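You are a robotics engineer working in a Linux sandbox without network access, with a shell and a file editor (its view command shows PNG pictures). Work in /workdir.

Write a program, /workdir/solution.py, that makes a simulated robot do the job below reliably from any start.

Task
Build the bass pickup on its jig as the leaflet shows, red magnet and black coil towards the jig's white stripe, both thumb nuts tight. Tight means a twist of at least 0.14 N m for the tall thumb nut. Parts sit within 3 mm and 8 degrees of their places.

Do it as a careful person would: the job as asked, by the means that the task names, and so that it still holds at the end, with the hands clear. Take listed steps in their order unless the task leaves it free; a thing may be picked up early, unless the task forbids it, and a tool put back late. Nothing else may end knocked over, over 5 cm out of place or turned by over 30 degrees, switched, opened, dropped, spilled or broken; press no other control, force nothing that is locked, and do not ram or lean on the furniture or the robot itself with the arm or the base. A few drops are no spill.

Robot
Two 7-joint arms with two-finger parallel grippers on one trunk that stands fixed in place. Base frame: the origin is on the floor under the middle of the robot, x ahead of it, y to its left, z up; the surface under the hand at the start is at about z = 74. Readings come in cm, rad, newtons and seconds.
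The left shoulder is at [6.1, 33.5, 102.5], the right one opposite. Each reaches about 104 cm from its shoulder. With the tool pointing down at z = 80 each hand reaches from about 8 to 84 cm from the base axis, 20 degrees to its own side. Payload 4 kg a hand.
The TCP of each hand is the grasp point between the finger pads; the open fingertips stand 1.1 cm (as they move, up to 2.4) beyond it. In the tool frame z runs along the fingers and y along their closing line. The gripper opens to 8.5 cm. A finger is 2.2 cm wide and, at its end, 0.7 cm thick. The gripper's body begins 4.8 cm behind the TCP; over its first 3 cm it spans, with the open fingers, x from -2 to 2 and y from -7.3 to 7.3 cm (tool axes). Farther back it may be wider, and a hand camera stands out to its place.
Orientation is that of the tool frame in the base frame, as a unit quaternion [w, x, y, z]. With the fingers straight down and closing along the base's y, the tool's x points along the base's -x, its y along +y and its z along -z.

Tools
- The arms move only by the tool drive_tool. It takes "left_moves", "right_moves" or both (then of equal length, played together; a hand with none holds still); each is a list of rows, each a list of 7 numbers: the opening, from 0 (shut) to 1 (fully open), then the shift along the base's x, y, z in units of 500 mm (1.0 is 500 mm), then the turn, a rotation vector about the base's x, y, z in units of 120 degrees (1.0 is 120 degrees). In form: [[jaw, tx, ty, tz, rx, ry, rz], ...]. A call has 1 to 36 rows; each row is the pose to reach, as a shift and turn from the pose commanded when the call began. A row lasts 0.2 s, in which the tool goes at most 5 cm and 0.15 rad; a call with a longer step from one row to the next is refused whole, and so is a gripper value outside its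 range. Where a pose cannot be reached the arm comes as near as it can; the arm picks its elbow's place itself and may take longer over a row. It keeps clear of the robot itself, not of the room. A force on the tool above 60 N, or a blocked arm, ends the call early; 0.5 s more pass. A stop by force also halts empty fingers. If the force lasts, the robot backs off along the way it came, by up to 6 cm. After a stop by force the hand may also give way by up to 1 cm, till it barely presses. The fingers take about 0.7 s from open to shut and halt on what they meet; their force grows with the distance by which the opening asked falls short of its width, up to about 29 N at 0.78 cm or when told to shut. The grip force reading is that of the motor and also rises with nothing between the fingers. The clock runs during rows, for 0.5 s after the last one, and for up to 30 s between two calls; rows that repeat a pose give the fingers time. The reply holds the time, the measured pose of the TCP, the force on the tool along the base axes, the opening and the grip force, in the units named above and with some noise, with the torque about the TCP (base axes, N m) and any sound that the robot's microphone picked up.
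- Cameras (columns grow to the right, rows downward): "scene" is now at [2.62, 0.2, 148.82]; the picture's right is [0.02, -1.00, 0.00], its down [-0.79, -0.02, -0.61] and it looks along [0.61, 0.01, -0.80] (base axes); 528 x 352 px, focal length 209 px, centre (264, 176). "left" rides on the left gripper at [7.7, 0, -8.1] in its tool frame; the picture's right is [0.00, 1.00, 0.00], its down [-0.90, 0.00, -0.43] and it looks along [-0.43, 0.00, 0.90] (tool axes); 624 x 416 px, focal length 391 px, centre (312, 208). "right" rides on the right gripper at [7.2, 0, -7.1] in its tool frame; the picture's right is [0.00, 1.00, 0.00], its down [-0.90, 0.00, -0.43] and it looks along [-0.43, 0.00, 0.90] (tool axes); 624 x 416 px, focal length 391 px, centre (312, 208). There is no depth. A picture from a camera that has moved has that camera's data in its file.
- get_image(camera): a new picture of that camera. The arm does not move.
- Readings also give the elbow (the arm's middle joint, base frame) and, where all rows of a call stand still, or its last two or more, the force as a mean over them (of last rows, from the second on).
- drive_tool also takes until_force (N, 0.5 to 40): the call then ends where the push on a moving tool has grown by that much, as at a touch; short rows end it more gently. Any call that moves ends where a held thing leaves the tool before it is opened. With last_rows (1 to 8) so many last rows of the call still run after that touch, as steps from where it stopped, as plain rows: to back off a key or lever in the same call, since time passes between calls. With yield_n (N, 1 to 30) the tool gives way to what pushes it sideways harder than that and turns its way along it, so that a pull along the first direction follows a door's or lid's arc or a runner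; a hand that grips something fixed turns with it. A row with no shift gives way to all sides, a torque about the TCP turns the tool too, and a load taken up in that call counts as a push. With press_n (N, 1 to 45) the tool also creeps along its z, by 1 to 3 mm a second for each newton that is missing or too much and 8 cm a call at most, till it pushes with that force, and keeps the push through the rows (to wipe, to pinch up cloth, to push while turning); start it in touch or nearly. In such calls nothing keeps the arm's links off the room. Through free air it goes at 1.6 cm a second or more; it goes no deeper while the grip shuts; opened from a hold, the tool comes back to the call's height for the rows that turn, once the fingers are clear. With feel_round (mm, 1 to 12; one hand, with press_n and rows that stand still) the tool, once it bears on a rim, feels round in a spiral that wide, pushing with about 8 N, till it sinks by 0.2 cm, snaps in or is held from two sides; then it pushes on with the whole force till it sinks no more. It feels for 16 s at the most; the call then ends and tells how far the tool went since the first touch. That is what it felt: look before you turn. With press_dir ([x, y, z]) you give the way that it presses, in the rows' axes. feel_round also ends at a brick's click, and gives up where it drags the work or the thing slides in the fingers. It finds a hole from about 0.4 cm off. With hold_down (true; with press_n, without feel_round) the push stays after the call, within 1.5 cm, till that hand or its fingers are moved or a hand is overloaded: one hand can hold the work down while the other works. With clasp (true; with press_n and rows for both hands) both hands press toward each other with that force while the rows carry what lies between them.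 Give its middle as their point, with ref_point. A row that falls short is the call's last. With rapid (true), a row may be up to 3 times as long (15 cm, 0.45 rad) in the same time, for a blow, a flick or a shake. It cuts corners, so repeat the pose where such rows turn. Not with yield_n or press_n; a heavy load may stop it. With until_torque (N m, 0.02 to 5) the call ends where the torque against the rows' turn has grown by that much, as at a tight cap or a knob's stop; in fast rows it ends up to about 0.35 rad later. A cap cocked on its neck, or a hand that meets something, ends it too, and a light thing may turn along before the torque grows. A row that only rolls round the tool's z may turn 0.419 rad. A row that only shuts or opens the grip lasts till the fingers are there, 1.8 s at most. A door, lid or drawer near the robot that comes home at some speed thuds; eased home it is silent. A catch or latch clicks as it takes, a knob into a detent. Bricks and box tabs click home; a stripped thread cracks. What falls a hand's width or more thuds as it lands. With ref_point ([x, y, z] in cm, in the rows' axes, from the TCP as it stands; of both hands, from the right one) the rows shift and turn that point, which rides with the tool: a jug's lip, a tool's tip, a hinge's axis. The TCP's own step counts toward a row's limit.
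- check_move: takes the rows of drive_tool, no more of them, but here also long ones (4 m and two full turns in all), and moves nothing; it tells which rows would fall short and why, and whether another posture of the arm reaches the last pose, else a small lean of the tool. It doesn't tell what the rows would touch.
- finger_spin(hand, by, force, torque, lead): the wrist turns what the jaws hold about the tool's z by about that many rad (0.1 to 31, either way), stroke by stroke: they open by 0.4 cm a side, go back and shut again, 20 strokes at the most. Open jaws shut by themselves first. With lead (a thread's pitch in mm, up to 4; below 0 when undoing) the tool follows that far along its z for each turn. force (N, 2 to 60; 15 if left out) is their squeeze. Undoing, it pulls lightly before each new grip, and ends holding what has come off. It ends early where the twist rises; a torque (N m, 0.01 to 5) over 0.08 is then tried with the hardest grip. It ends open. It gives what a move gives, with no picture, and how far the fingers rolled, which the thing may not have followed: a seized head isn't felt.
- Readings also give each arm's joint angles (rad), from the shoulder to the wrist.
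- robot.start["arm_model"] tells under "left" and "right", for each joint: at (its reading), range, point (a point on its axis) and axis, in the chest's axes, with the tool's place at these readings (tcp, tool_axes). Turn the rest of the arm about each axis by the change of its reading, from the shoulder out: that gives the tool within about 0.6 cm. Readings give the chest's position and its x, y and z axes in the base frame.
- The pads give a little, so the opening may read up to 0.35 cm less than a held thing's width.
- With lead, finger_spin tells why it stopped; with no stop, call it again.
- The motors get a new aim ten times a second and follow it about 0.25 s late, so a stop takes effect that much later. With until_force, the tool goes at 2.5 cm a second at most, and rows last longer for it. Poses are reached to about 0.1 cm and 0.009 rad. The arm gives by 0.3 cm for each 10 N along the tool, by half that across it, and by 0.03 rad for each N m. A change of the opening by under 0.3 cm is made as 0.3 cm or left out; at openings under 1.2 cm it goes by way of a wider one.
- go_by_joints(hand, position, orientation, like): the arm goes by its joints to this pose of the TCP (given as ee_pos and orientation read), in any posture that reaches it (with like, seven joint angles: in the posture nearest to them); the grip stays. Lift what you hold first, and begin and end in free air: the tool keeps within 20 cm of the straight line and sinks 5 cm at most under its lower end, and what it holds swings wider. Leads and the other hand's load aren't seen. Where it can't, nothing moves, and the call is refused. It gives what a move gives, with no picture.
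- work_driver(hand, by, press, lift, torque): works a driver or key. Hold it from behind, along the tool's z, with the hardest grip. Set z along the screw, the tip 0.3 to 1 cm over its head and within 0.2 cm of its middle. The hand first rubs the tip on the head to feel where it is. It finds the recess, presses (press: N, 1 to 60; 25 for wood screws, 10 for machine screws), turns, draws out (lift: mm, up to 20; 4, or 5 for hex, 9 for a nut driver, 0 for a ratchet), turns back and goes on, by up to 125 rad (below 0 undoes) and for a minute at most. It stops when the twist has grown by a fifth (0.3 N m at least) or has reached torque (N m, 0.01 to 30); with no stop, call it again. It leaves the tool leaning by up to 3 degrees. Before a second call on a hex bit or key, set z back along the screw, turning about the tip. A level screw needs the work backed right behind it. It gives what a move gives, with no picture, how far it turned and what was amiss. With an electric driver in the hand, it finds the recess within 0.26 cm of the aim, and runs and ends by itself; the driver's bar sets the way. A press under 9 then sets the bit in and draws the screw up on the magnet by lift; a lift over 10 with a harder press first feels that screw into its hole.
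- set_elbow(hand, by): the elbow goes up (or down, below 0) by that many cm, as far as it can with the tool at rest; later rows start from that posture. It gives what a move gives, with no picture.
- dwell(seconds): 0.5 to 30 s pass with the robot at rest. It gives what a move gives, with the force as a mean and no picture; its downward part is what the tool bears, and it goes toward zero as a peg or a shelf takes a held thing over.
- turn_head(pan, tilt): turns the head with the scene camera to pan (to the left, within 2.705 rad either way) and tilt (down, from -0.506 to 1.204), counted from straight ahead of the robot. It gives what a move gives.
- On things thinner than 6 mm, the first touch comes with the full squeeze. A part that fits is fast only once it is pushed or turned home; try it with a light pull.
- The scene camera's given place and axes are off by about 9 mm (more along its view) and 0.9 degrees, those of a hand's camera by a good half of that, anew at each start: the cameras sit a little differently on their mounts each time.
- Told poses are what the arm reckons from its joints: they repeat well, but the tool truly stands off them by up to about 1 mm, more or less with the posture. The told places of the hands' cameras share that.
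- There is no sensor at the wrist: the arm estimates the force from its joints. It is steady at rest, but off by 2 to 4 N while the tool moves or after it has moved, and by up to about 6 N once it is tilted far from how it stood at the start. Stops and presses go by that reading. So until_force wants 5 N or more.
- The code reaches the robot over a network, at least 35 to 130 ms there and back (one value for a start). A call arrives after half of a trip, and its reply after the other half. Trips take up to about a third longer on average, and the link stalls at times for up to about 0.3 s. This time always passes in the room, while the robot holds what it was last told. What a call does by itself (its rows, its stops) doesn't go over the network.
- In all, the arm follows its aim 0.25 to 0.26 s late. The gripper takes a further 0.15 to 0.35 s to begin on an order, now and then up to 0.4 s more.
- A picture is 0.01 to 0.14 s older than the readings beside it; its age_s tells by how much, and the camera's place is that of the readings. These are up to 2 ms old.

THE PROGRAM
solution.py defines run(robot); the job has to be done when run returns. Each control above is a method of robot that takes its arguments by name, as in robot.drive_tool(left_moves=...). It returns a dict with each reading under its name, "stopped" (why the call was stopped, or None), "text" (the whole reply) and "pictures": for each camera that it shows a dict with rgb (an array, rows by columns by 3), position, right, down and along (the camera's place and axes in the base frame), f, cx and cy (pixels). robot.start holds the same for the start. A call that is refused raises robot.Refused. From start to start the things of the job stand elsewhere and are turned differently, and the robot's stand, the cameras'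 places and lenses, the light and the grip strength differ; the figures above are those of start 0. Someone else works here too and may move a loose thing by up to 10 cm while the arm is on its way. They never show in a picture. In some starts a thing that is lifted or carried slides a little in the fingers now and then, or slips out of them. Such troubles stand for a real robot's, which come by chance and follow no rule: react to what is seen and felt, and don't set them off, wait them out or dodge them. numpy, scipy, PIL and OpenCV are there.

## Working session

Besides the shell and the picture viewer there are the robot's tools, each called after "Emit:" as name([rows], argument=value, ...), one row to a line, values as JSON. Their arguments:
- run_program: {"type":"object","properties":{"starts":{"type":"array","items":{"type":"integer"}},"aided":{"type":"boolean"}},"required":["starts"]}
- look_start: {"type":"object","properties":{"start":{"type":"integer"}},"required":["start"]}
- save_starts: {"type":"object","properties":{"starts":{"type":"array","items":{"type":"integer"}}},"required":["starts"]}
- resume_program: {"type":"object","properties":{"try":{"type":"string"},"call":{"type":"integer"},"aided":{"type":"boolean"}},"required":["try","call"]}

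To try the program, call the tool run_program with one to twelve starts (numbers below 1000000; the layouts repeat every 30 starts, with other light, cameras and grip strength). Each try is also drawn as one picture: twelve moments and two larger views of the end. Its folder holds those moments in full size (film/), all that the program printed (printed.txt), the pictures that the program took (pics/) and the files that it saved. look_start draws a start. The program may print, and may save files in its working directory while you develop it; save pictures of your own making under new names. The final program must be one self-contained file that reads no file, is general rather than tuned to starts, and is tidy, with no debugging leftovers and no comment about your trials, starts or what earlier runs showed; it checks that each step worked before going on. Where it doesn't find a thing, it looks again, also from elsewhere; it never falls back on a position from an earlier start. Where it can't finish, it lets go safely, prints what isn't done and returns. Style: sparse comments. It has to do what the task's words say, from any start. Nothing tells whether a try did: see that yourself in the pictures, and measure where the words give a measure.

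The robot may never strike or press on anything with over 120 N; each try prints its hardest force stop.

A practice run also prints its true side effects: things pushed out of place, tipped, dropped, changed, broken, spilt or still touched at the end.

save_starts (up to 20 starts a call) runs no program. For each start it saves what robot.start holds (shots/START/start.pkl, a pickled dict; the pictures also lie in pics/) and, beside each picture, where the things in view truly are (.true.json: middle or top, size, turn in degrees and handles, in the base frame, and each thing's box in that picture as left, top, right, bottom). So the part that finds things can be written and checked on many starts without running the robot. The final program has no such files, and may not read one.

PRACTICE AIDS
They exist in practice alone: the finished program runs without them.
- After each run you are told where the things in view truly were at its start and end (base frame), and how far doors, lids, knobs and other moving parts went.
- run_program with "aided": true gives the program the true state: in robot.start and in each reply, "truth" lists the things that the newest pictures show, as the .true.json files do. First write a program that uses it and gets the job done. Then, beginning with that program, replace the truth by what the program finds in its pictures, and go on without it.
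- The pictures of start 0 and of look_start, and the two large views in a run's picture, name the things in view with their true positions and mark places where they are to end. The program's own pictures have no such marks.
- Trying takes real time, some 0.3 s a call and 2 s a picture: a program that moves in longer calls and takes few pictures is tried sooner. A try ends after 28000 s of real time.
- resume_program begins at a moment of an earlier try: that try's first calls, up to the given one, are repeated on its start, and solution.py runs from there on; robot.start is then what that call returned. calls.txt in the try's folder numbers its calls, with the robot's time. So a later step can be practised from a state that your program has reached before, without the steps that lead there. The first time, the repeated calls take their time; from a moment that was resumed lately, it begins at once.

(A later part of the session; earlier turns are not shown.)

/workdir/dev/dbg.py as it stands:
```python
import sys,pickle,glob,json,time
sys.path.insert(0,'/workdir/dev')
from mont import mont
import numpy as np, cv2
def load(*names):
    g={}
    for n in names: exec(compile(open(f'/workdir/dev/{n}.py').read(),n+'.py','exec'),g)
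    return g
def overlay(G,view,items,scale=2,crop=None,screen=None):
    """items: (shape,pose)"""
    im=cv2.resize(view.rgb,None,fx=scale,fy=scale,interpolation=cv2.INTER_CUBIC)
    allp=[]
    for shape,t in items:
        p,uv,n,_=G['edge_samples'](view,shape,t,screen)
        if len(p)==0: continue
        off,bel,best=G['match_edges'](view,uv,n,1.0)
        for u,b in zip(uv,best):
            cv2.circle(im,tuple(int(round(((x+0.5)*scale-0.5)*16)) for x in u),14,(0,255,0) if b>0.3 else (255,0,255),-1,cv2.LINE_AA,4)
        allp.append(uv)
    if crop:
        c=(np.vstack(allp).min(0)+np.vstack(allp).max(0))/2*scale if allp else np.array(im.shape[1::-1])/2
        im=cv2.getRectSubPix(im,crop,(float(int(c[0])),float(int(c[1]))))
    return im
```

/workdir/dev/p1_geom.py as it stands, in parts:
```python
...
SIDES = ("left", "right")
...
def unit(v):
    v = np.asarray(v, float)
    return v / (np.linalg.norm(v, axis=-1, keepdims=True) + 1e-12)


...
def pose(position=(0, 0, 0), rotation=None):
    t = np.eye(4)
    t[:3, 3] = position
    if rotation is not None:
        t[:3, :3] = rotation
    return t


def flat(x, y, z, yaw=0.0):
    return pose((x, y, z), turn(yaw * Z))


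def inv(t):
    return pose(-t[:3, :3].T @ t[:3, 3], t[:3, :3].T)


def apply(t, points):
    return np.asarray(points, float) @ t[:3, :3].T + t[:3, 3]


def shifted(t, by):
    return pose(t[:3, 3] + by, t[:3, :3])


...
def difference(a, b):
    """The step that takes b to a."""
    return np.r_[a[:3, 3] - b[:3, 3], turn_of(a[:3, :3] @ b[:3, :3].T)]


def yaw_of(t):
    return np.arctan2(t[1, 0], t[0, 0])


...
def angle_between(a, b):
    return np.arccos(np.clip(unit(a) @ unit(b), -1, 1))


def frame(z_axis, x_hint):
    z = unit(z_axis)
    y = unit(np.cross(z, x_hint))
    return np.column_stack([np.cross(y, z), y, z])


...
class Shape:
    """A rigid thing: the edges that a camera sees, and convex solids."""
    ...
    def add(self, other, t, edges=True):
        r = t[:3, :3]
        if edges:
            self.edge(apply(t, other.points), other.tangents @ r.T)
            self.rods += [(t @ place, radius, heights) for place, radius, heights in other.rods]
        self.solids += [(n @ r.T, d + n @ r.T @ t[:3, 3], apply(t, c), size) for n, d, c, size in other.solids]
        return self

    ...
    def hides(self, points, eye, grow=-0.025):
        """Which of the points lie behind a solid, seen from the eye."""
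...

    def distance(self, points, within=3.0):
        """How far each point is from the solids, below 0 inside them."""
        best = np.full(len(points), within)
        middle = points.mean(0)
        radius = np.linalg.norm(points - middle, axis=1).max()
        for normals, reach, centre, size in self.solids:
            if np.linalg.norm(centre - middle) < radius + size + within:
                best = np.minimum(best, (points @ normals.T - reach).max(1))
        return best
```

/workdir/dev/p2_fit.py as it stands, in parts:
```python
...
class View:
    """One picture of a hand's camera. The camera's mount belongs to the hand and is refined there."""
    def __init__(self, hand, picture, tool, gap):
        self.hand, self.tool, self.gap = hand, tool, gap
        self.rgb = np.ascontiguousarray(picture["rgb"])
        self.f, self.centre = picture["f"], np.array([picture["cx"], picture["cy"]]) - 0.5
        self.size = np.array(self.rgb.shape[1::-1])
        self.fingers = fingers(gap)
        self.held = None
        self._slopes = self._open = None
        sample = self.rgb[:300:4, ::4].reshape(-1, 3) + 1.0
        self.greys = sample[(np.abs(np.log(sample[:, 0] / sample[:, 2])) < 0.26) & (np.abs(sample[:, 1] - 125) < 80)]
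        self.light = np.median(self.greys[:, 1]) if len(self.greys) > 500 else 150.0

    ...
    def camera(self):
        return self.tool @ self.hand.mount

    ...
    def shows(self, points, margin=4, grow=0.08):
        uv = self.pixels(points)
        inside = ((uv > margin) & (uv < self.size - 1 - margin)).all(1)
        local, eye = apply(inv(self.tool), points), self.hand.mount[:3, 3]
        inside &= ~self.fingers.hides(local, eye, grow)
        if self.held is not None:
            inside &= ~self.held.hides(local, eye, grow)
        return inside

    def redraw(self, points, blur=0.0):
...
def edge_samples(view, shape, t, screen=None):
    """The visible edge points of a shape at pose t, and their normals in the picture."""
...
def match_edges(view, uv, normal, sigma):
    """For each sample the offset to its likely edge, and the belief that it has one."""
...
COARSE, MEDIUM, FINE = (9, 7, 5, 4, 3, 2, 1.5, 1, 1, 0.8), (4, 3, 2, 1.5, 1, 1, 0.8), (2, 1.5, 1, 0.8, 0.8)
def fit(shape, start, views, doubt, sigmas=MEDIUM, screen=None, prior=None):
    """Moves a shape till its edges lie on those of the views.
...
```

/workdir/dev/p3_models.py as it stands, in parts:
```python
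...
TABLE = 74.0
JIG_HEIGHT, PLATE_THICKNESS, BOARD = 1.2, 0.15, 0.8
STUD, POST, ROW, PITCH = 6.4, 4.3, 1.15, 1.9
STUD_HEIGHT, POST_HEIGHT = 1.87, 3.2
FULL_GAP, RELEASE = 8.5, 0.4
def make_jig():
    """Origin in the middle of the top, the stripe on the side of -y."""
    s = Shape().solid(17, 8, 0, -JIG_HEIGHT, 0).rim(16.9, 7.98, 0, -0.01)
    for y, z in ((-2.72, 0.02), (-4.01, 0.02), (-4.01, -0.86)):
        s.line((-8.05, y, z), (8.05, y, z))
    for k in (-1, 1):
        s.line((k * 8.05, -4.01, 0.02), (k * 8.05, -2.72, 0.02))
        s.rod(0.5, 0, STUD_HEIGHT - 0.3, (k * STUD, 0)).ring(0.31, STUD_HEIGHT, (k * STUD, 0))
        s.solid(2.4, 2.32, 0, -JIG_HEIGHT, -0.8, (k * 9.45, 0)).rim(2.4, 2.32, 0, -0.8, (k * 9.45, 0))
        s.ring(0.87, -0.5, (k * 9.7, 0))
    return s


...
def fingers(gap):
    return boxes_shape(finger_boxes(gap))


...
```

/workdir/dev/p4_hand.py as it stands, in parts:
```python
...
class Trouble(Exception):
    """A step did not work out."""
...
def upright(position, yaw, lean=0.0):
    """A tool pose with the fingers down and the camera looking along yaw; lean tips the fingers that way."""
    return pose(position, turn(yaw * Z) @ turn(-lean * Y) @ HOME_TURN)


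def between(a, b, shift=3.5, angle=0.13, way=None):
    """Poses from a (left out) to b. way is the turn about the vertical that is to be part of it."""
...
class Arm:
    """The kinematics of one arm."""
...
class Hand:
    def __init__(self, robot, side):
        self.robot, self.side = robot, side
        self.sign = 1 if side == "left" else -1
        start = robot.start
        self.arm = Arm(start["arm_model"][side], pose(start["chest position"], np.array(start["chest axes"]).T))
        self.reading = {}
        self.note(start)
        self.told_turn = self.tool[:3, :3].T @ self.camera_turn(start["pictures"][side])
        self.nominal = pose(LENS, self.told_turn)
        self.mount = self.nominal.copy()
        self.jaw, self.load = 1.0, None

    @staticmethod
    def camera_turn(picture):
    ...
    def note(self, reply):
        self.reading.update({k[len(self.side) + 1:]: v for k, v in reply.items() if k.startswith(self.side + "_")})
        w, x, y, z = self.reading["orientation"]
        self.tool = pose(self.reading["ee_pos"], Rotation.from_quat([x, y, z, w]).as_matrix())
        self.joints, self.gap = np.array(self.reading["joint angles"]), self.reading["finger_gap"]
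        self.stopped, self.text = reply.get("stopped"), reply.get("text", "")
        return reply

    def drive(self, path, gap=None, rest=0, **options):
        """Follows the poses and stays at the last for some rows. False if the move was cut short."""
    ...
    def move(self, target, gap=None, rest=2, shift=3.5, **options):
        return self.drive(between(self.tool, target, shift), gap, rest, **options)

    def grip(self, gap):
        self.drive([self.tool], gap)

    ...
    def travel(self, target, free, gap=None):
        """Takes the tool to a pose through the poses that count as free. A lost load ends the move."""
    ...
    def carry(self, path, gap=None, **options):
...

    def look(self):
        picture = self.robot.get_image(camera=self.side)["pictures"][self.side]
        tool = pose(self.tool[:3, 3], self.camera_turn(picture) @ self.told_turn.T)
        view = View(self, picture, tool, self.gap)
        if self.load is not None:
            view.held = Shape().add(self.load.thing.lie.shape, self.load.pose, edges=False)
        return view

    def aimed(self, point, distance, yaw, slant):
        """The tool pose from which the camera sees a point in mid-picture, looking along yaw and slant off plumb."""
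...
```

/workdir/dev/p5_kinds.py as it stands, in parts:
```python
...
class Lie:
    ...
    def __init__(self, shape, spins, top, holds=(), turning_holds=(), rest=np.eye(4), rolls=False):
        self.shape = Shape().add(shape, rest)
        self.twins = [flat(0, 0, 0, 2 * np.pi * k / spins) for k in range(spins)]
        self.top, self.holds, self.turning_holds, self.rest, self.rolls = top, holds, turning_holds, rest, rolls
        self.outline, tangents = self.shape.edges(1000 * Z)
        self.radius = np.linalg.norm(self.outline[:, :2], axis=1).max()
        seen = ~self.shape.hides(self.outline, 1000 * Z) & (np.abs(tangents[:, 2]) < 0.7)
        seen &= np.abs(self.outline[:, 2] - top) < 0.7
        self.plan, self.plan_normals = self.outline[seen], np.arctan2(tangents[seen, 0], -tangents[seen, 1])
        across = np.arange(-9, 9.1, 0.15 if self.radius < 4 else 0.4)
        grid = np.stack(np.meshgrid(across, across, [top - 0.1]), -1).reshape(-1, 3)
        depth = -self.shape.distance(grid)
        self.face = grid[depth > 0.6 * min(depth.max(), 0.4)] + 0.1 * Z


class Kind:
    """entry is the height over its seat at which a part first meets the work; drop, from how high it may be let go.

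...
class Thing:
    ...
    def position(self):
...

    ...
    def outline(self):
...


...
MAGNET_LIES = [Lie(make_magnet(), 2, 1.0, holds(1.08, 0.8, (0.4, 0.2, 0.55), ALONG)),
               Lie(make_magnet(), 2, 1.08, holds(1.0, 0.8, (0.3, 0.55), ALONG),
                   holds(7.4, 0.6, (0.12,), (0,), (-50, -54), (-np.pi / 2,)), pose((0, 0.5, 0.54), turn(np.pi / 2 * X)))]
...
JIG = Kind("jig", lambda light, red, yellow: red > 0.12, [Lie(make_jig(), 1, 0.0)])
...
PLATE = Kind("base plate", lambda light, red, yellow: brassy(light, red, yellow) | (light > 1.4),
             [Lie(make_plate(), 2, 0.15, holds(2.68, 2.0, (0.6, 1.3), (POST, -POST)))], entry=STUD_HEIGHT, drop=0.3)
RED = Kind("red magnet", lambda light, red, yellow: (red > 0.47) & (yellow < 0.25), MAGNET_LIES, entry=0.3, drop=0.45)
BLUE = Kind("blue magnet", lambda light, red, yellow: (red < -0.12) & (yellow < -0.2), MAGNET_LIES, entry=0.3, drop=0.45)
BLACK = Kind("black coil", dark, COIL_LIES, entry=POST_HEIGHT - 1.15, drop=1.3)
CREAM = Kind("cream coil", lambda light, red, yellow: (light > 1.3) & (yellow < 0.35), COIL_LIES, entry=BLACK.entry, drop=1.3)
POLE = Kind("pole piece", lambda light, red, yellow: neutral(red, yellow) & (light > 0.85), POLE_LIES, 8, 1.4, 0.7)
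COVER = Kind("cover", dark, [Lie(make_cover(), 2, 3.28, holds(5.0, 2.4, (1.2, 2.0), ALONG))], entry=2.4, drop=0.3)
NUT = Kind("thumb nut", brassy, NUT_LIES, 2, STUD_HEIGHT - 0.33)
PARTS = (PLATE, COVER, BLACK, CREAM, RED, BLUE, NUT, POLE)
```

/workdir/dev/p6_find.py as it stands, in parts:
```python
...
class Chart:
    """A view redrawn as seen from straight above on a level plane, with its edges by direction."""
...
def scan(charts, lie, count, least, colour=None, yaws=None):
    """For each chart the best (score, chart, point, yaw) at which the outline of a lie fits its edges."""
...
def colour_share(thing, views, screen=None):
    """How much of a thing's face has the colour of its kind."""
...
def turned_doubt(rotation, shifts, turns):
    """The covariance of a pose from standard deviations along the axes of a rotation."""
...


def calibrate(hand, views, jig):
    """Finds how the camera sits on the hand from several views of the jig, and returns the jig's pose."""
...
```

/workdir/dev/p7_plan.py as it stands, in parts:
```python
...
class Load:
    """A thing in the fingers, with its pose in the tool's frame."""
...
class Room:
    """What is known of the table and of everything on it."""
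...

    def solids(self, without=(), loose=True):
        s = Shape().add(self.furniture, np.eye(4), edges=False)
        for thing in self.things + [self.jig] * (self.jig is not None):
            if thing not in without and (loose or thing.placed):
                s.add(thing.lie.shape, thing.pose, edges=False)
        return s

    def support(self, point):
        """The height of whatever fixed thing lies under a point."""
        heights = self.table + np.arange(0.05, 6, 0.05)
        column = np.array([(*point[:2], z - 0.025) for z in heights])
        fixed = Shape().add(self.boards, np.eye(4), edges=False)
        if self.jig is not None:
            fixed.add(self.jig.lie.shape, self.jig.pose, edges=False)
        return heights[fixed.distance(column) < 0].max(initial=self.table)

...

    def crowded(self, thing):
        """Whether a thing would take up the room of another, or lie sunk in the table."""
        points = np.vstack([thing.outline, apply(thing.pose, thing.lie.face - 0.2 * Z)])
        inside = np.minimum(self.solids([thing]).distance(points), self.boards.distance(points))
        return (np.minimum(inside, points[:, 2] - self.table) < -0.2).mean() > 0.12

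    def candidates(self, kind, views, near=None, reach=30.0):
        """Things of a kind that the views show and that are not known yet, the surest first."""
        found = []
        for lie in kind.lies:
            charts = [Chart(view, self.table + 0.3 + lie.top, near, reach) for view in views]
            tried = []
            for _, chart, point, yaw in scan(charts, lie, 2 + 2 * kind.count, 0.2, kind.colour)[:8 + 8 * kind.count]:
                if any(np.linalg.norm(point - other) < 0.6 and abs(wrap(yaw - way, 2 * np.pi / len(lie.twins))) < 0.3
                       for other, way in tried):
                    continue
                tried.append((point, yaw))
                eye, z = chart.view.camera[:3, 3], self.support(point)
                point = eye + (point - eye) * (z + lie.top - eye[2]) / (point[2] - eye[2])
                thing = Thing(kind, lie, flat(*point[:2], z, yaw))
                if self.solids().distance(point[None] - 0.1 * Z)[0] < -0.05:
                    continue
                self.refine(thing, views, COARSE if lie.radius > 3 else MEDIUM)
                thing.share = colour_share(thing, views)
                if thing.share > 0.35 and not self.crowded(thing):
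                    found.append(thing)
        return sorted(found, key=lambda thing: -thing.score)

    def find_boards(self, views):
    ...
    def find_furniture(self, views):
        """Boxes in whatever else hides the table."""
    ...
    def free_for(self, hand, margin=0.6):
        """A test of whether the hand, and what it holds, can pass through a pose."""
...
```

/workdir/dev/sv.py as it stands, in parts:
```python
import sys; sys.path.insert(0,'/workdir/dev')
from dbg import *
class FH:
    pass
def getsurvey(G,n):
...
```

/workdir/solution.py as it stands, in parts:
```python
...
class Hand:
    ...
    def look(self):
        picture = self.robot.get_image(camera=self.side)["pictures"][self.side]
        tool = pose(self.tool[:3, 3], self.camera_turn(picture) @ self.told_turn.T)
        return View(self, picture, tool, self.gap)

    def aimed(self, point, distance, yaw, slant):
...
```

View /tmp/c.png

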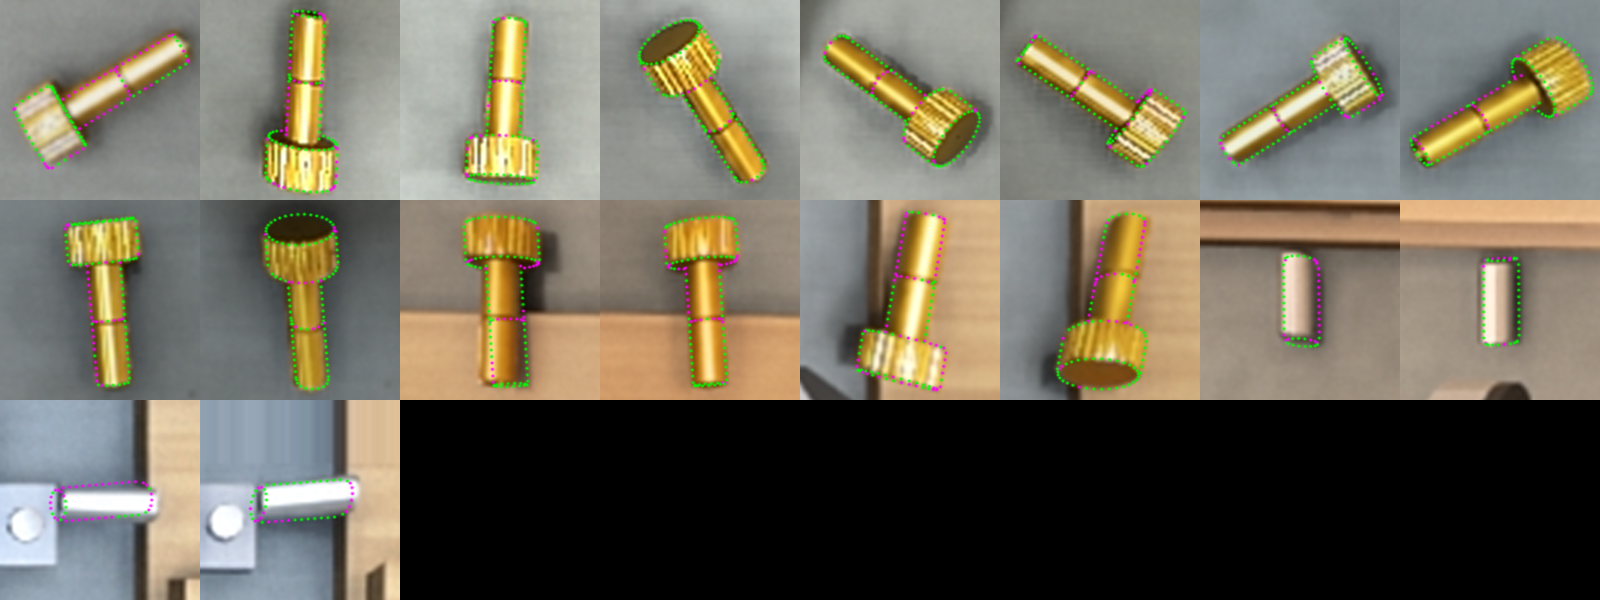

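```bash
cd /workdir; python3 - <<'E'
s=open('dev/p1_geom.py').read()
s=s.replace('''    def distance(self, points, within=3.0):''','''    def heights(self, points, floor):
        """The top of the solids over each point, or the floor."""
        best = np.full(len(points), float(floor))
        for normals, reach, _, _ in self.solids:
            room, up = reach - points[:, :2] @ normals[:, :2].T, normals[:, 2] > 1e-3
            top = (room[:, up] / normals[up, 2]).min(1)
            best = np.where((top[:, None] * normals[:, 2] < room + 0.005).all(1), np.maximum(best, top), best)
        return best

    def distance(self, points, within=3.0):''')
open('dev/p1_geom.py','w').write(s)

s=open('dev/p5_kinds.py').read()
s=s.replace('''        self.face = grid[depth > 0.6 * min(depth.max(), 0.4)] + 0.1 * Z
''','''        self.face = grid[depth > 0.6 * min(depth.max(), 0.4)] + 0.1 * Z
        self.sole = self.face * (1, 1, 0)
        self.sole[:, 2] = -Shape().add(self.shape, np.diag([1, 1, -1, 1])).heights(self.face, -top)
        self.middle = np.average(self.face, 0, top - self.sole[:, 2] + 0.01)
''')
open('dev/p5_kinds.py','w').write(s)

s=open('dev/p7_plan.py').read()
a=s.index('    def support('); b=s.index('    def crowded')
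s=s[:a]+'''    def support(self, points):
        """The heights of the table, boards and work under points."""
        return np.maximum(self.boards.heights(points, self.table), self.solids(furniture=False, loose=False).heights(points, 0))

    def settled(self, lie, t):
        """The pose in which a thing would come to rest at this place."""
        level = flat(*t[:2, 3], 0, yaw_of(t))
        under = self.support(apply(level, lie.sole)) - lie.sole[:, 2] + lie.sole[:, 2].min()
        if np.ptp(self.support(apply(level, lie.sole))) < 0.05 or len(lie.twins) > 2:
            return shifted(level, under.max() * Z)
        rolling = (0, 0) if lie.rolls else (-0.6, 0.6)
        z, a, b = optimize.linprog([1, *lie.middle[:2]], -np.column_stack([np.ones(len(under)), lie.sole[:, :2]]), -under,
                                   bounds=[(None, None), (-0.6, 0.6), rolling]).x
        return level @ pose(z * Z, frame((-a, -b, 1), X))

    def refine(self, thing, views, sigmas=MEDIUM):
        """Fits a loose thing to the views, resting on its support if that fits as well as any other pose."""
        lie, screen = thing.lie, self.solids([thing])
        views = [view for view in views if view.shows(thing.outline).mean() > 0.35]
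        turns = np.array((0.003,) * 3 if len(lie.twins) > 2 else (0.003 if lie.rolls else 0.2, 0.2, 0.1))
        result = fit(lie.shape, thing.pose, views, turned_doubt(thing.pose, (0.5, 0.5, 0.5), turns), sigmas, screen)
        rest = self.settled(lie, result.pose)
        if angle_between(rest[:3, 2], Z) < 0.01:
            doubt = turned_doubt(rest, (0.3, 0.3, 0.02), np.minimum(turns, (0.002, 0.002, 1)))
        else:
            doubt = turned_doubt(rest, (0.3, 0.3, 0.06), np.minimum(turns, (0.04, 0.04, 1)))
        resting = fit(lie.shape, rest, views, doubt, FINE, screen)
        if resting.score > result.score - (0.08 if lie.rolls else 0.04):
            result = resting
        thing.pose, thing.score = result.pose, result.score * min(1.0, result.seen / 1.2)
        return thing

'''+s[b:]
s=s.replace('''    def solids(self, without=(), loose=True):
        s = Shape().add(self.furniture, np.eye(4), edges=False)
''','''    def solids(self, without=(), loose=True, furniture=True):
        s = Shape().add(self.furniture, np.eye(4), edges=False) if furniture else Shape()
''')
s=s.replace('''                eye, z = chart.view.camera[:3, 3], self.support(point)
                point = eye + (point - eye) * (z + lie.top - eye[2]) / (point[2] - eye[2])
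                thing = Thing(kind, lie, flat(*point[:2], z, yaw))
                if self.solids().distance(point[None] - 0.1 * Z)[0] < -0.05:
                    continue
''','''                eye, z = chart.view.camera[:3, 3], self.support(point[None])[0]
                point = eye + (point - eye) * (z + lie.top - eye[2]) / (point[2] - eye[2])
                thing = Thing(kind, lie, self.settled(lie, flat(*point, yaw)))
                if self.solids().distance(point[None] - 0.1 * Z)[0] < -0.05 or self.on_bolt(point):
                    continue
''')
s=s.replace('''    def candidates(''','''    def on_bolt(self, point):
        return np.linalg.norm(np.abs(apply(inv(self.jig.pose), point))[:2] - (BOLT, 0)) < 1.2

    def candidates(''')
s=s.replace("thing.share = colour_share(thing, views)\n                if thing.share > 0.35","thing.share = colour_share(thing, views)\n                if thing.share > 0.3")
open('dev/p7_plan.py','w').write(s)
s=open('dev/p3_models.py').read()
s=s.replace("STUD, POST, ROW, PITCH = 6.4, 4.3, 1.15, 1.9","BOLT, STUD, POST, ROW, PITCH = 9.7, 6.4, 4.3, 1.15, 1.9").replace("(k * 9.7, 0)","(k * BOLT, 0)")
open('dev/p3_models.py','w').write(s)
E
cat > /tmp/a.py <<'E'
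import sys; sys.path.insert(0,'/workdir/dev')
from sv import *
G=load('p1_geom','p2_fit','p3_models','p4_hand','p5_kinds','p6_find','p7_plan'); globals().update({k:v for k,v in G.items() if not k.startswith('__')})
np.set_printoptions(precision=2,suppress=True,linewidth=170)
cal=pickle.load(open('/tmp/cal.pkl','rb'))
for n in map(int,sys.argv[1:]):
    d,hands,views=getsurvey(G,n)
    for s,h in hands.items(): h.mount=cal[n,s]
    views=[v for v in views if v.name=='survey']
    room=Room(); room.jig=Thing(JIG,JIG.upright,cal[n,'jig']); room.jig.placed=True
    t0=time.time()
    room.find_boards(views)
    print('START',n,end=': ')
    for k in PARTS:
        if k is NUT: room.find_furniture(views)
        c=room.candidates(k,views)
        key=k.name.split()[0] if k not in (PLATE,) else 'plate'
        tr=[t for t in d['truth'] if key in t['name'] and 'board' not in t['name'] and 'cage' not in t['name'] and 'shirt' not in t['name']]
        s=''; got=0; extra=0
        for th in c:
            if room.crowded(th): continue
            up=th.pose@th.lie.rest; o=k.upright.outline; ctr=apply(up,(o.min(0)+o.max(0))/2*(0,0,1))
            if k is PLATE: ctr=apply(up,(0,0,1.6))
            e=min(np.linalg.norm(ctr-t['centre']) for t in tr)
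            if got<k.count: got+=1; room.things.append(th)
            else:
                extra+=1
                if extra>1 or k.count==1: continue
                s+=' |'*(extra==1)
            s+=' %s%.2f%s'%('' if th.lie is k.upright else 'L',th.score,'' if e<0.2 else '(%.2f)'%e if e<1 else '(X %.0f,%.0f)'%tuple(ctr[:2]))
        print(k.name[:5],s,end='; ')
    print('t%.1f'%(time.time()-t0))
    pickle.dump(dict(boards=room.boards.solids,furn=room.furniture.solids,things=[(PARTS.index(t.kind),t.kind.lies.index(t.lie),t.pose) for t in room.things]),open(f'/tmp/room{n}.pkl','wb'))
E
python3 /tmp/a.py 0 1 2 3 5 > /tmp/o1 & python3 /tmp/a.py 6 9 11 14 15 > /tmp/o2; wait; cat /tmp/o1 /tmp/o2
```

```text
START 0: base   0.79; cover  0.69; black  0.74; cream  0.76; red m  0.65; blue   0.78; thumb  L0.62 L0.58 | 0.22(X 87,-28); pole   0.69 0.69 0.69 0.67 0.62 0.62 0.62 0.59 | L0.30(X 63,-4); t21.8
START 1: base   0.78; cover  0.82; black  0.74; cream  0.73; red m  L0.70; blue   0.72; thumb  L0.54 L0.19(X 70,4) | 0.18(X 63,13); pole   0.69 0.68 0.68 0.67 0.67 0.66 0.63 0.53 | L0.35(X 53,-8); t23.0
START 2: base   0.68; cover  0.72; black  0.79; cream  0.76; red m  0.70(0.21); blue   L0.72; thumb  L0.62 L0.59 | L0.22(X 72,19); pole   0.74 0.70 0.66 0.65 0.64 0.64 0.62 0.56 | L0.30(X 64,48); t22.2
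START 3: base   0.78; cover  0.72; black  0.77; cream  0.75; red m  0.77; blue   0.74; thumb  L0.54 L0.53 | 0.22(X 77,16); pole   0.74 0.70 0.69 0.66 0.65 0.64 0.61 0.58 | L0.34(X 72,47); t22.1
START 5: base   0.77; cover  0.77; black  0.71; cream  0.77; red m  0.71; blue   L0.78; thumb  L0.59 L0.54 | 0.37(X 79,-36); pole   0.71 0.69 0.69 0.68 0.64 0.63 0.62 0.58 | 0.56; t21.1
START 6: base   0.77; cover  0.69; black  0.79; cream  0.75; red m  0.64; blue   0.70; thumb  L0.54 L0.46 | L0.22(X 78,6); pole   0.69 0.68 0.65 0.62 0.61 0.59 0.53 L0.46(0.32) | L0.27(X 63,-4); t21.9
START 9: base   0.77; cover  0.70; black  0.82; cream  0.80; red m  0.73; blue   0.74; thumb  L0.55 L0.54 | L0.22(X 68,13); pole   0.71 0.70 0.63 0.62 0.62 0.62 0.58 L0.38(0.34) | L0.35(X 58,-9); t20.6
START 11: base   0.79; cover  0.77; black  0.79; cream  0.82; red m  0.74; blue   L0.74; thumb  L0.59 L0.56 | L0.31(X 69,-11); pole   0.75 0.68 0.67 0.65 0.65 0.65 0.59 0.55 | L0.33(X 63,-4); t22.8
START 14: base   0.70; cover  0.71; black  0.33(X 84,-20); cream  0.70; red m  0.65; blue   L0.70; thumb  L0.54 L0.47 | 0.27(X 66,-48); pole   0.69 0.64 0.63 0.56 0.50 0.48(0.21) L0.30(X 58,-4) L0.28(X 58,-18) | L0.26(X 65,-3); t23.3
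START 15: base   0.82; cover  0.75; black  0.75; cream  0.72; red m  0.76; blue   0.79; thumb  L0.55 L0.51 | 0.29(X 71,26); pole   0.76 0.69 0.67 0.67 0.66 0.65 0.65 0.53 | L0.31(X 76,-37); t23.9
```

```bash
cd /workdir; python3 - <<'E'
s=open('dev/p2_fit.py').read()
s=s.replace('''        self.held = None
''','')
s=s.replace('''        inside &= ~self.fingers.hides(local, eye, grow)
        if self.held is not None:
            inside &= ~self.held.hides(local, eye, grow)
        return inside
''','''        return inside & ~self.fingers.hides(local, eye, grow)
''')
open('dev/p2_fit.py','w').write(s)
s=open('dev/p4_hand.py').read()
s=s.replace('''        view = View(self, picture, tool, self.gap)
        if self.load is not None:
            view.held = Shape().add(self.load.thing.lie.shape, self.load.pose, edges=False)
        return view
''','''        return View(self, picture, tool, self.gap)
''')
s=s.replace('''        self.jaw, self.load = 1.0, None
''','''        self.jaw, self.load = 1.0, None
        self.grey = np.full(3, 150.0)
''')
open('dev/p4_hand.py','w').write(s)
E
cat > dev/p8_job.py <<'E'


# ---------------------------------------------------------------- the job

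TOUCH = 6.5


def log(*words):
    pass


class Job:
    def __init__(self, robot):
        self.robot = robot
        self.hands = self.left, self.right = [Hand(robot, side) for side in SIDES]
        self.room = Room()
        self.out = set(SIDES)

    def park(self, hand):
        if hand.side in self.out:
            hand.travel(upright((30, 38 * hand.sign, TABLE + 26), np.pi), self.room.free_for(hand), FULL_GAP)
            self.out.discard(hand.side)

    def go(self, hand, target, gap=None):
        for other in self.hands:
            if other is not hand:
                self.park(other)
        self.out.add(hand.side)
        hand.travel(target, self.room.free_for(hand), gap)

    def view_of(self, hand, point, distance, ways):
        """A picture of a point from the first of the (yaw, slant) ways that the arm can take, or None."""
        free = self.room.free_for(hand, 1.0)
        for yaw, slant in ways:
            target = hand.aimed(np.asarray(point, float), distance, np.radians(yaw), slant)
            posture = hand.arm.posture(target)
            if posture is not None and posture[1] < 0.8 and free(target):
                self.go(hand, target, FULL_GAP)
                return hand.look()
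        return None

    def sweep(self, hand, xs, ys, distance):
        views = []
        for k, y in enumerate(ys):
            for x in xs[::1 - k % 2 * 2]:
                views.append(self.view_of(hand, (x, y, TABLE), distance, [(180, 0), (180, -0.2), (150, 0), (210, 0)]))
        return [view for view in views if view is not None]

    def survey(self):
        room, views = self.room, []
        for hand, ys in ((self.left, (22, 0)), (self.right, (-44, -22))):
            own = self.sweep(hand, (38, 51, 64, 76), ys, 34)
            hand.grey = np.median(np.vstack([view.greys for view in own]), 0)
            views += own
        found = scan([Chart(view, TABLE + JIG_HEIGHT) for view in views], JIG.upright, 1, 0.2, JIG.colour)
        if not found:
            raise Trouble("the jig is not in sight")
        jig = flat(*found[0][2], found[0][3])
        room.jig = Thing(JIG, JIG.upright, jig)
        room.jig.placed = True
        for hand in (self.left, self.right):
            own = [view for view in views if view.hand is hand and view.shows(room.jig.outline).mean() > 0.6]
            for yaws, slants in (((180, 150, 210), (0.3, 0.15, 0)), ((90, 120), (0.6, 0.45, 0.3, 0.15, 0)),
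                                 ((270, 300, 240), (0.6, 0.75, 0.45, 0.3))):
                own.append(self.view_of(hand, jig[:3, 3], 22, itertools.product(yaws, slants)))
            room.jig.pose = calibrate(hand, [view for view in own if view is not None], jig)
        room.jig.seat = room.jig.pose
        room.table = room.jig.position[2] - JIG_HEIGHT
        self.views = views
        room.find_boards(views)
        for kind in PARTS:
            if kind is RED:
                room.find_furniture(views)
            self.add_things(kind, views)

    def add_things(self, kind, views, near=None, reach=30.0):
        room, added = self.room, []
        for thing in room.candidates(kind, views, near, reach):
            known = sum(other.kind is kind for other in room.things)
            if known < kind.count and thing.score > (0.36 if thing.lie.rolls else 0.46) and not room.crowded(thing):
                room.things.append(thing)
                added.append(thing)
        return added

    def above(self, hand, tool, rise, aside=0.0):
        """A free pose over a tool pose, shifted along the closing line towards the shoulder."""
        way = tool[:3, 1] * np.sign(tool[:3, 1] @ (hand.arm.shoulder - tool[:3, 3]))
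        free = self.room.free_for(hand)
        for extra, offset in itertools.product((0, 1.5, 3, -1.5, 5), (aside, -aside, 0)):
            target = shifted(tool, (rise + extra) * Z + offset * way)
            if free(target) and hand.arm.posture(target) is not None:
                return target
        raise Trouble("there is no room above the part")

    def inspect(self, thing, plan):
        """Looks at a thing from close by. False if it does not lie as was thought."""
        hand, before, lie = plan.hand, thing.pose, thing.lie
        views = []
        for rise, aside in ((8, 6), (3.5, 0)):
            self.go(hand, self.above(hand, thing.pose @ plan.twin @ plan.hold.tool, rise, aside), FULL_GAP)
            views.append(hand.look())
        rivals = [self.room.refine(Thing(thing.kind, other, thing.pose), views, COARSE, thing)
                  for other in thing.kind.lies if other is lie or lie in MAGNET_LIES]
        best = max(rivals, key=lambda rival: rival.score)
        thing.lie, thing.pose, thing.score = best.lie, best.pose, best.score
        last = fit(thing.lie.shape, thing.pose, views[-1:], np.ones(6), (), self.room.solids([thing])).score
        log("inspect", thing.kind.name, [r.score for r in rivals], last, difference(thing.pose, before), views=views, items=[(thing.lie.shape, thing.pose)])
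        if min(last, thing.score) < (0.28 if lie.rolls else 0.4) or colour_share(thing, views[-1:]) < 0.25:
            self.room.things.remove(thing)
            self.add_things(thing.kind, views[-1:] * 2, before[:3, 3], 16)
            return False
        return thing.lie is lie and np.linalg.norm(difference(thing.pose, before)[:3]) < 0.6

    def pick(self, thing, plan):
        hand, hold = plan.hand, plan.hold
        thing.pose = thing.pose @ plan.twin
        tool = thing.pose @ hold.tool
        up = unit(Z - tool[:3, 1] * tool[2, 1])
        clear = thing.outline[:, 2].max() - thing.position[2] + 0.6
        hand.drive([hand.tool], plan.opening)
        hand.drive(between(hand.tool, shifted(tool, min(clear, 3) * up), 0.5) + between(shifted(tool, min(clear, 3) * up), tool, 0.3),
                   rest=2, until_force=TOUCH)
        log("descended", difference(hand.tool, tool), hand.stopped, hand.gap)
        if hand.stopped and (hand.tool[:3, 3] - tool[:3, 3]) @ up > 0.2:
            raise Trouble(f"the fingers met something over the {thing.kind.name}")
        if np.linalg.norm(difference(hand.tool, tool)[:3]) > 0.1 and not hand.stopped:
            hand.move(tool, until_force=TOUCH)
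        hand.grip(0)
        log("gripped", hand.gap, hold.width, hand.reading["gripper_force"], hand.reading["force"], difference(hand.tool, tool))
        if not -0.4 < hand.gap - hold.width < 0.25:
            raise Trouble(f"the fingers missed the {thing.kind.name}")
        slack = apply(inv(hand.tool), tool[:3, 3]) * (1, 0, 1)
        hand.load = Load(thing, shifted(inv(hold.tool), slack), hold.width)
        hand.carry(between(hand.tool, shifted(hand.tool, 1.2 * up), 0.4) + [shifted(hand.tool, 2.5 * up)])
        log("lifted", hand.gap, hand.reading["force"])

    def see_load(self, hand, view, wide):
        load = hand.load
        shifts, turns = ((0.25, 0.06, 0.15), (0.012, 0.08, 0.012)) if wide else ((0.08, 0.05, 0.06), (0.008, 0.03, 0.008))
        result = fit(load.thing.lie.shape, view.tool @ load.pose, [view], turned_doubt(view.tool, shifts, turns),
                     COARSE if wide else MEDIUM)
        t = inv(view.tool) @ result.pose
        log("load", result.score, result.seen, difference(t, load.pose), np.sqrt(np.diag(result.covariance)))
        load.pose = t

    def see_base(self, hand, view, base):
        """How the thing that takes the load stands off its seat, as this view shows it."""
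        screen = self.room.solids([base, hand.load.thing], furniture=False)
        screen.add(hand.load.thing.lie.shape, view.tool @ hand.load.pose, edges=False)
        result = fit(base.lie.shape, base.pose, [view], (0.15, 0.15, 0.03, 0.002, 0.002, 0.01), MEDIUM, screen)
        log("base", result.score, result.seen, difference(result.pose, base.seat), views=[view],
            items=[(hand.load.thing.lie.shape, view.tool @ hand.load.pose, None), (base.lie.shape, result.pose, screen)])
        return flat(*result.pose[:3, 3], yaw_of(result.pose)) @ inv(base.seat)

    def insert(self, plan, base):
        hand, load = plan.hand, plan.hand.load
        thing, goal = load.thing, plan.goal
        kind = thing.kind

        def tool_at(height):
            return shifted(goal, height * Z) @ inv(load.pose)

        def height_now():
            return (hand.tool @ load.pose)[2, 3] - goal[2, 3]

        height = kind.entry + 1.3
        self.go(hand, tool_at(height))
        for k in range(4):
            view = hand.look()
            self.see_load(hand, view, k == 0)
            goal = self.see_base(hand, view, base) @ plan.goal
            error = difference(shifted(goal, height * Z), view.tool @ load.pose)
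            log("error", error)
            if k and np.linalg.norm(error[:2]) < 0.06 and abs(error[5]) * thing.lie.radius < 0.06:
                break
            height = kind.entry + 0.3
            hand.carry(between(hand.tool, tool_at(height), 0.3, 0.03), until_force=TOUCH)
        hand.carry(between(hand.tool, tool_at(plan.drop - 0.15 * (plan.drop == 0)), 0.1), until_force=TOUCH)
        log("descent", hand.stopped, height_now(), plan.drop, difference(goal, hand.tool @ load.pose), hand.reading["force"])
        if height_now() > plan.drop + 0.25:
            self.blocked(hand, plan, goal)
        thing.pose = thing.seat = plan.goal
        return goal

    def blocked(self, hand, plan, goal):
        raise Trouble("blocked")

    def release(self, hand):
        load, hand.load = hand.load, None
        hand.drive([hand.tool], load.width + RELEASE, rest=2)
        log("released", hand.gap, hand.reading["force"])
        hand.drive(between(hand.tool, shifted(hand.tool, 2.5 * Z), 0.5) + [shifted(hand.tool, 4 * Z)], rest=1)

    def set_down(self, plan):
        hand, load = plan.hand, plan.hand.load

        def tool_at(height):
            return shifted(plan.goal, height * Z) @ inv(load.pose)

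        self.go(hand, tool_at(plan.drop + 1.5))
        view = hand.look()
        self.see_load(hand, view, True)
        log("held", views=[view], items=[(load.thing.lie.shape, view.tool @ load.pose)])
        hand.carry(between(hand.tool, tool_at(plan.drop + 0.4), 0.3, 0.03), until_force=TOUCH)
        hand.carry(between(hand.tool, tool_at(plan.drop - 0.02), 0.08), until_force=TOUCH)
        log("set down", hand.stopped, difference(plan.goal, hand.tool @ load.pose), hand.reading["force"])
        self.release(hand)
        load.thing.pose = plan.goal
E
python3 - <<'E'
s=open('/workdir/dev/p7_plan.py').read()
s=s.replace('''    def refine(self, thing, views, sigmas=MEDIUM):''','''    def refine(self, thing, views, sigmas=MEDIUM, instead_of=None):''')
s=s.replace("lie, screen = thing.lie, self.solids([thing])","lie, screen = thing.lie, self.solids([thing, instead_of])")
open('/workdir/dev/p7_plan.py','w').write(s)
E
cat > dev/harness.py <<'E'


import pickle, os, time
np.set_printoptions(precision=3, suppress=True, linewidth=200)
DEV = dict(calls=0, n=0, truth={})
KINDS = PARTS


def overlay(view, items, scale=2):
    im = cv2.resize(view.rgb, None, fx=scale, fy=scale, interpolation=cv2.INTER_CUBIC)
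    for item in items:
        p, uv, n, _ = edge_samples(view, item[0], item[1], item[2] if len(item) > 2 else None)
        if len(p) == 0: continue
        off, bel, best = match_edges(view, uv, n, 1.0)
        for u, b in zip(uv, best):
            cv2.circle(im, tuple(int(round(((x + 0.5) * scale - 0.5) * 16)) for x in u), 16, (0, 255, 0) if b > 0.3 else (255, 0, 255), -1, cv2.LINE_AA, 4)
    return im


def log(*words, views=(), items=()):
    def f(w):
        if isinstance(w, (float, np.floating)): return '%.2f' % w
        if isinstance(w, (list, tuple)): return '[' + ' '.join(f(x) for x in w) + ']'
        return str(w)
    tag = ''
    for v in views:
        DEV['n'] += 1; tag += ' <o%03d>' % DEV['n']
        cv2.imwrite('o%03d.jpg' % DEV['n'], overlay(v, items)[:, :, ::-1], [cv2.IMWRITE_JPEG_QUALITY, 88])
    print('c%d' % DEV['calls'], *map(f, words), tag, flush=True)


def instrument(robot):
    for name in ('drive_tool', 'get_image', 'go_by_joints', 'finger_spin', 'dwell', 'check_move', 'set_elbow', 'turn_head'):
        def wrap_call(fn, name):
            def call(**k):
                DEV['calls'] += 1
                r = fn(**k)
                if name == 'get_image': DEV['truth'] = r.get('truth', [])
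                return r
            return call
        setattr(robot, name, wrap_call(getattr(robot, name), name))


def save_state(job, label):
    room = job.room
    def th(t): return dict(kind=KINDS.index(t.kind), lie=t.kind.lies.index(t.lie), pose=t.pose, placed=t.placed, seat=getattr(t, 'seat', None), score=t.score)
    st = dict(calls=DEV['calls'], table=room.table, boards=room.boards.solids, furn=room.furniture.solids, jig=room.jig.pose,
              things=[th(t) for t in room.things], out=job.out,
              hands=[dict({k: getattr(h, k) for k in ('reading', 'told_turn', 'nominal', 'mount', 'jaw', 'grey')}, arm=h.arm.__dict__,
                          load=h.load and (room.things.index(h.load.thing), h.load.pose, h.load.width)) for h in job.hands])
    pickle.dump(st, open('state%03d.pkl' % DEV['calls'], 'wb'))
    print('== state', DEV['calls'], label, flush=True)


def load_state(robot, path):
    st = pickle.load(open(path, 'rb'))
    job = Job.__new__(Job); job.robot = robot; job.out = st['out']; room = job.room = Room()
    DEV['calls'] = st['calls']
    room.table = st['table']; room.boards.solids = st['boards']; room.furniture.solids = st['furn']
    room.jig = Thing(JIG, JIG.upright, st['jig']); room.jig.placed = True; room.jig.seat = st['jig']
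    for t in st['things']:
        k = KINDS[t['kind']]; x = Thing(k, k.lies[t['lie']], t['pose'], t['score']); x.placed = t['placed']; x.seat = t['seat']; room.things.append(x)
    job.hands = []
    for side, d in zip(SIDES, st['hands']):
        h = Hand.__new__(Hand); h.robot = robot; h.side = side; h.sign = 1 if side == 'left' else -1
        h.__dict__.update({k: v for k, v in d.items() if k not in ('arm', 'load')})
        h.arm = Arm.__new__(Arm); h.arm.__dict__.update(d['arm']); h.note({})
        h.load = d['load'] and Load(room.things[d['load'][0]], *d['load'][1:])
        job.hands.append(h)
    job.left, job.right = job.hands
    return job


def truth_of(*keys):
    return [(t['name'][:9], t['centre'], t['yaw'], t['tilt']) for t in DEV['truth'] if any(k in t['name'] for k in keys) and 'board' not in t['name']]


def dump_survey(job):
    pickle.dump(dict(views=[dict(name='survey', side=v.hand.side, png=cv2.imencode('.png', v.rgb)[1], tool=v.tool, gap=v.gap, told=v.hand.told_turn) for v in job.views],
                     mounts={h.side: h.mount for h in job.hands}, jig=job.room.jig.pose), open('survey2.pkl', 'wb'))
E
cat > dev/exp1.py <<'E'

def the(job, kind): return [t for t in job.room.things if t.kind is kind and not t.placed]
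def placed(job, kind): return [t for t in job.room.things if t.kind is kind and t.placed]
def do(job, thing, seats, base):
    J = job.room.jig.pose
    goals = [(0, J @ flat(*s, a)) for s in seats for a in (0, np.pi)]
    for k in range(3):
        t0=time.time()
        plan = job.room.plan(job.hands, thing, thing.lie.holds, goals, thing.kind.drop)
        log('PLAN', thing.kind.name, plan.hand.side, plan.cost, np.degrees(plan.hold.lean), plan.hold.tool[:3,3], plan.opening, plan.drop, time.time()-t0)
        if job.inspect(thing, plan): break
        if thing not in job.room.things: thing = the(job, thing.kind)[-1]
    log(truth_of(thing.kind.name.split()[-1]), thing.position)
    job.pick(thing, plan)
    save_state(job, 'picked')
    job.insert(plan, base)
    job.release(plan.hand); thing.placed = True
    plan.hand.grip(8.5)
    v = plan.hand.look()
    r = fit(thing.lie.shape, thing.pose, [v], (.1,.1,.2,.02,.02,.02), MEDIUM, job.room.solids([thing]))
    log('AFTER', r.score, difference(r.pose, thing.pose), truth_of(thing.kind.name.split()[-1]), views=[v], items=[(thing.lie.shape, r.pose)])
    save_state(job, 'placed ' + thing.kind.name)

def run(robot):
    instrument(robot)
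    job = Job(robot)
    job.survey(); dump_survey(job)
    log(job.room.dbg, job.room.jig.position)
    for t in job.room.things: log(t.kind.name, t.kind.lies.index(t.lie), t.score, t.position)
    save_state(job, 'survey')
    do(job, the(job, PLATE)[0], [(0,0,0)], job.room.jig)
    plate = placed(job, PLATE)[0]
    do(job, the(job, RED)[0], [(0,-ROW,.15)], plate)
    do(job, the(job, BLUE)[0], [(0,ROW,.15)], plate)
    do(job, the(job, BLACK)[0], [(0,-ROW,1.15)], plate)
    do(job, the(job, CREAM)[0], [(0,ROW,1.15)], plate)
E
cat > dev/build.sh <<'E'
#!/bin/bash
cd /workdir/dev
cat p1_geom.py p2_fit.py p3_models.py p4_hand.py p5_kinds.py p6_find.py p7_plan.py p8_job.py "$@" > ../solution.py
cd ..; python3 -c "import solution" && rm -rf __pycache__
E
chmod +x dev/build.sh; dev/build.sh harness.py exp1.py
cat > /tmp/p.py <<'E'
import sys; sys.path.insert(0,'/workdir/dev')
from sv import *
G=load('p1_geom','p2_fit','p3_models','p4_hand','p5_kinds','p6_find','p7_plan'); globals().update({k:v for k,v in G.items() if not k.startswith('__')})
np.set_printoptions(precision=2,suppress=True,linewidth=170)
cal=pickle.load(open('/tmp/cal.pkl','rb'))
class R: pass
for n in map(int,sys.argv[1:]):
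    r=R(); r.start=pickle.load(open(f'/workdir/shots/{n}/start.pkl','rb'))
    hands=[Hand(r,s) for s in SIDES]
    room=Room(); room.jig=Thing(JIG,JIG.upright,cal[n,'jig']); room.jig.placed=True
    d=pickle.load(open(f'/tmp/room{n}.pkl','rb')); room.boards.solids=d['boards']; room.furniture.solids=d['furn']
    room.things=[Thing(PARTS[k],PARTS[k].lies[l if k not in (4,5) else 0],p) for k,l,p in d['things']]
    J=room.jig.pose
    steps=[(PLATE,(0,0,0)),(RED,(0,-ROW,.15)),(BLUE,(0,ROW,.15)),(BLACK,(0,-ROW,1.15)),(CREAM,(0,ROW,1.15))]+[(POLE,((k-1.5)*PITCH,y,1.15)) for y in (-ROW,ROW) for k in range(4)]+[(COVER,(0,0,.15))]
    print('START',n,end=' ')
    for kind,s in steps:
        c=[t for t in room.things if t.kind is kind and not t.placed]
        if not c: continue
        th=c[0]; t0=time.time()
        goals=[(0,J@flat(*s,a)) for a in (0,np.pi)]
        p=room.plan(hands,th,th.lie.holds,goals,kind.drop) if th.lie is kind.upright else None
        print(kind.name[:4],'NONE %s'%th.position if p is None else '%s c%.1f l%.0f d%.1f'%(p.hand.side[0],p.cost,np.degrees(p.hold.lean),p.drop),'t%.1f;'%(time.time()-t0),end=' ')
        th.pose=goals[0][1]; th.placed=True; th.lie=kind.upright
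    print()
E
python3 /tmp/p.py 0 1 2 3 5 > /tmp/o1 & python3 /tmp/p.py 6 9 11 15 > /tmp/o2; wait; cat /tmp/o1 /tmp/o2
```

```text
START 0 base r c0.1 l0 d0.0 t0.1; red  NONE [75.33 29.39 74.57] t2.9; blue l c1.1 l-10 d0.1 t0.4; blac NONE [ 72.42 -10.26  73.98] t5.7; crea r c2.7 l-10 d1.0 t6.1; pole r c0.1 l0 d0.0 t0.0; pole r c0.1 l0 d0.0 t0.0; pole r c0.1 l0 d0.0 t0.0; pole r c0.1 l0 d0.0 t0.0; pole r c1.0 l-10 d0.3 t0.3; pole r c1.5 l10 d0.3 t1.0; pole r c0.7 l0 d0.4 t0.3; pole r c0.7 l0 d0.4 t0.3; cove l c1.0 l0 d0.0 t0.2; 
START 1 base l c0.5 l0 d0.0 t0.1; red  l c0.9 l10 d0.0 t0.2; blue r c0.6 l0 d0.1 t0.4; blac r c0.2 l0 d0.0 t0.0; crea r c1.9 l0 d1.0 t14.7; pole r c0.1 l0 d0.0 t0.0; pole NONE [38.62 -0.23 73.98] t10.0; pole r c0.1 l0 d0.0 t0.0; pole r c1.4 l20 d0.0 t4.0; pole r c0.7 l0 d0.4 t0.5; pole r c0.7 l0 d0.4 t0.6; pole r c0.7 l0 d0.4 t0.3; pole r c0.7 l0 d0.4 t0.3; cove r c0.1 l0 d0.0 t0.0; 
START 2 base l c0.6 l0 d0.0 t0.1; red  r c0.2 l0 d0.0 t0.0; blue r c0.3 l0 d0.1 t0.0; blac r c0.1 l0 d0.0 t0.0; crea r c2.8 l-10 d1.0 t12.7; pole r c1.4 l-20 d0.0 t0.2; pole l c1.0 l-10 d0.0 t0.3; pole r c1.4 l20 d0.0 t0.4; pole r c0.1 l0 d0.0 t0.0; pole r c0.7 l0 d0.4 t0.4; pole r c0.7 l0 d0.4 t0.3; pole r c1.0 l-10 d0.3 t0.3; pole r c0.7 l0 d0.4 t0.3; cove l c1.0 l0 d0.0 t0.1; 
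START 3 base l c2.9 l-30 d0.0 t0.3; red  r c0.1 l0 d0.0 t0.0; blue l c1.0 l0 d0.1 t0.2; blac r c0.4 l0 d0.0 t0.2; crea r c2.2 l0 d1.0 t9.9; pole r c0.6 l-10 d0.0 t0.2; pole r c0.1 l0 d0.0 t0.0; pole r c1.4 l20 d0.0 t1.6; pole r c0.3 l0 d0.0 t0.1; pole r c0.7 l0 d0.4 t0.5; pole r c0.7 l0 d0.4 t0.4; pole r c0.7 l0 d0.4 t0.4; pole r c0.7 l0 d0.4 t0.3; cove r c0.1 l0 d0.0 t0.0; 
START 5 base r c0.2 l0 d0.0 t0.0; red  r c0.1 l0 d0.0 t0.0; blue l c1.8 l10 d0.1 t2.2; blac NONE [ 71.57 -22.9   74.08] t4.7; crea r c1.7 l0 d1.0 t14.2; pole r c0.1 l0 d0.0 t0.0; pole NONE [ 61.16 -27.02  74.79] t4.4; pole r c0.1 l0 d0.0 t0.0; pole r c0.1 l0 d0.0 t0.0; pole r c0.7 l0 d0.4 t0.3; pole r c0.8 l0 d0.4 t1.9; pole r c1.0 l0 d0.4 t3.5; pole l c1.0 l0 d0.4 t1.4; cove r c0.1 l0 d0.0 t0.0; 
START 6 base l c1.0 l-10 d0.0 t0.1; red  l c1.0 l-10 d0.0 t0.2; blue r c0.3 l0 d0.1 t0.0; blac r c0.9 l-10 d0.0 t0.4; crea r c1.6 l0 d1.0 t8.6; pole r c0.1 l0 d0.0 t0.0; pole r c0.1 l0 d0.0 t0.0; pole r c0.1 l0 d0.0 t0.0; pole r c0.1 l0 d0.0 t0.0; pole r c0.7 l0 d0.4 t0.4; pole r c0.7 l0 d0.4 t0.3; pole r c0.8 l0 d0.4 t0.6; pole NONE [ 56.35 -29.8   73.71] t0.0; cove l c1.0 l-10 d0.0 t0.2; 
START 9 base l c0.5 l0 d0.0 t0.0; red  r c0.1 l0 d0.0 t0.0; blue r c0.2 l0 d0.1 t0.0; blac r c0.1 l0 d0.0 t0.0; crea r c2.4 l-10 d1.0 t10.3; pole r c0.1 l0 d0.0 t0.0; pole r c0.2 l0 d0.0 t0.1; pole r c0.1 l0 d0.0 t0.0; pole r c0.1 l0 d0.0 t0.0; pole r c0.7 l0 d0.4 t0.3; pole r c0.7 l0 d0.4 t0.3; pole r c0.7 l0 d0.4 t0.4; pole NONE [ 62.3  -17.85  74.  ] t0.0; cove r c0.1 l0 d0.0 t0.0; 
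START 11 base r c0.1 l0 d0.0 t0.0; red  l c2.3 l-30 d0.0 t0.3; blue r c1.0 l0 d0.1 t1.3; blac r c0.2 l0 d0.0 t0.0; crea r c1.7 l0 d1.0 t8.9; pole r c0.8 l10 d0.0 t0.6; pole r c0.1 l0 d0.0 t0.3; pole r c0.1 l0 d0.0 t0.0; pole r c0.1 l0 d0.0 t0.0; pole r c0.7 l0 d0.4 t0.3; pole r c0.7 l0 d0.4 t0.4; pole r c0.7 l0 d0.4 t0.3; pole r c0.7 l0 d0.4 t0.3; cove r c0.2 l0 d0.0 t0.0; 
START 15 base l c0.5 l0 d0.0 t0.0; red  r c1.3 l20 d0.0 t0.4; blue l c1.1 l-10 d0.1 t0.5; blac r c0.1 l0 d0.0 t0.0; crea r c1.6 l0 d1.0 t8.4; pole r c0.2 l0 d0.0 t0.1; pole r c0.1 l0 d0.0 t0.1; pole r c0.1 l0 d0.0 t0.0; pole r c0.2 l0 d0.0 t0.2; pole r c0.7 l0 d0.4 t0.4; pole r c0.7 l0 d0.4 t0.4; pole r c0.7 l0 d0.4 t0.5; pole r c0.7 l0 d0.4 t0.3; cove r c0.1 l0 d0.0 t0.0; 
```

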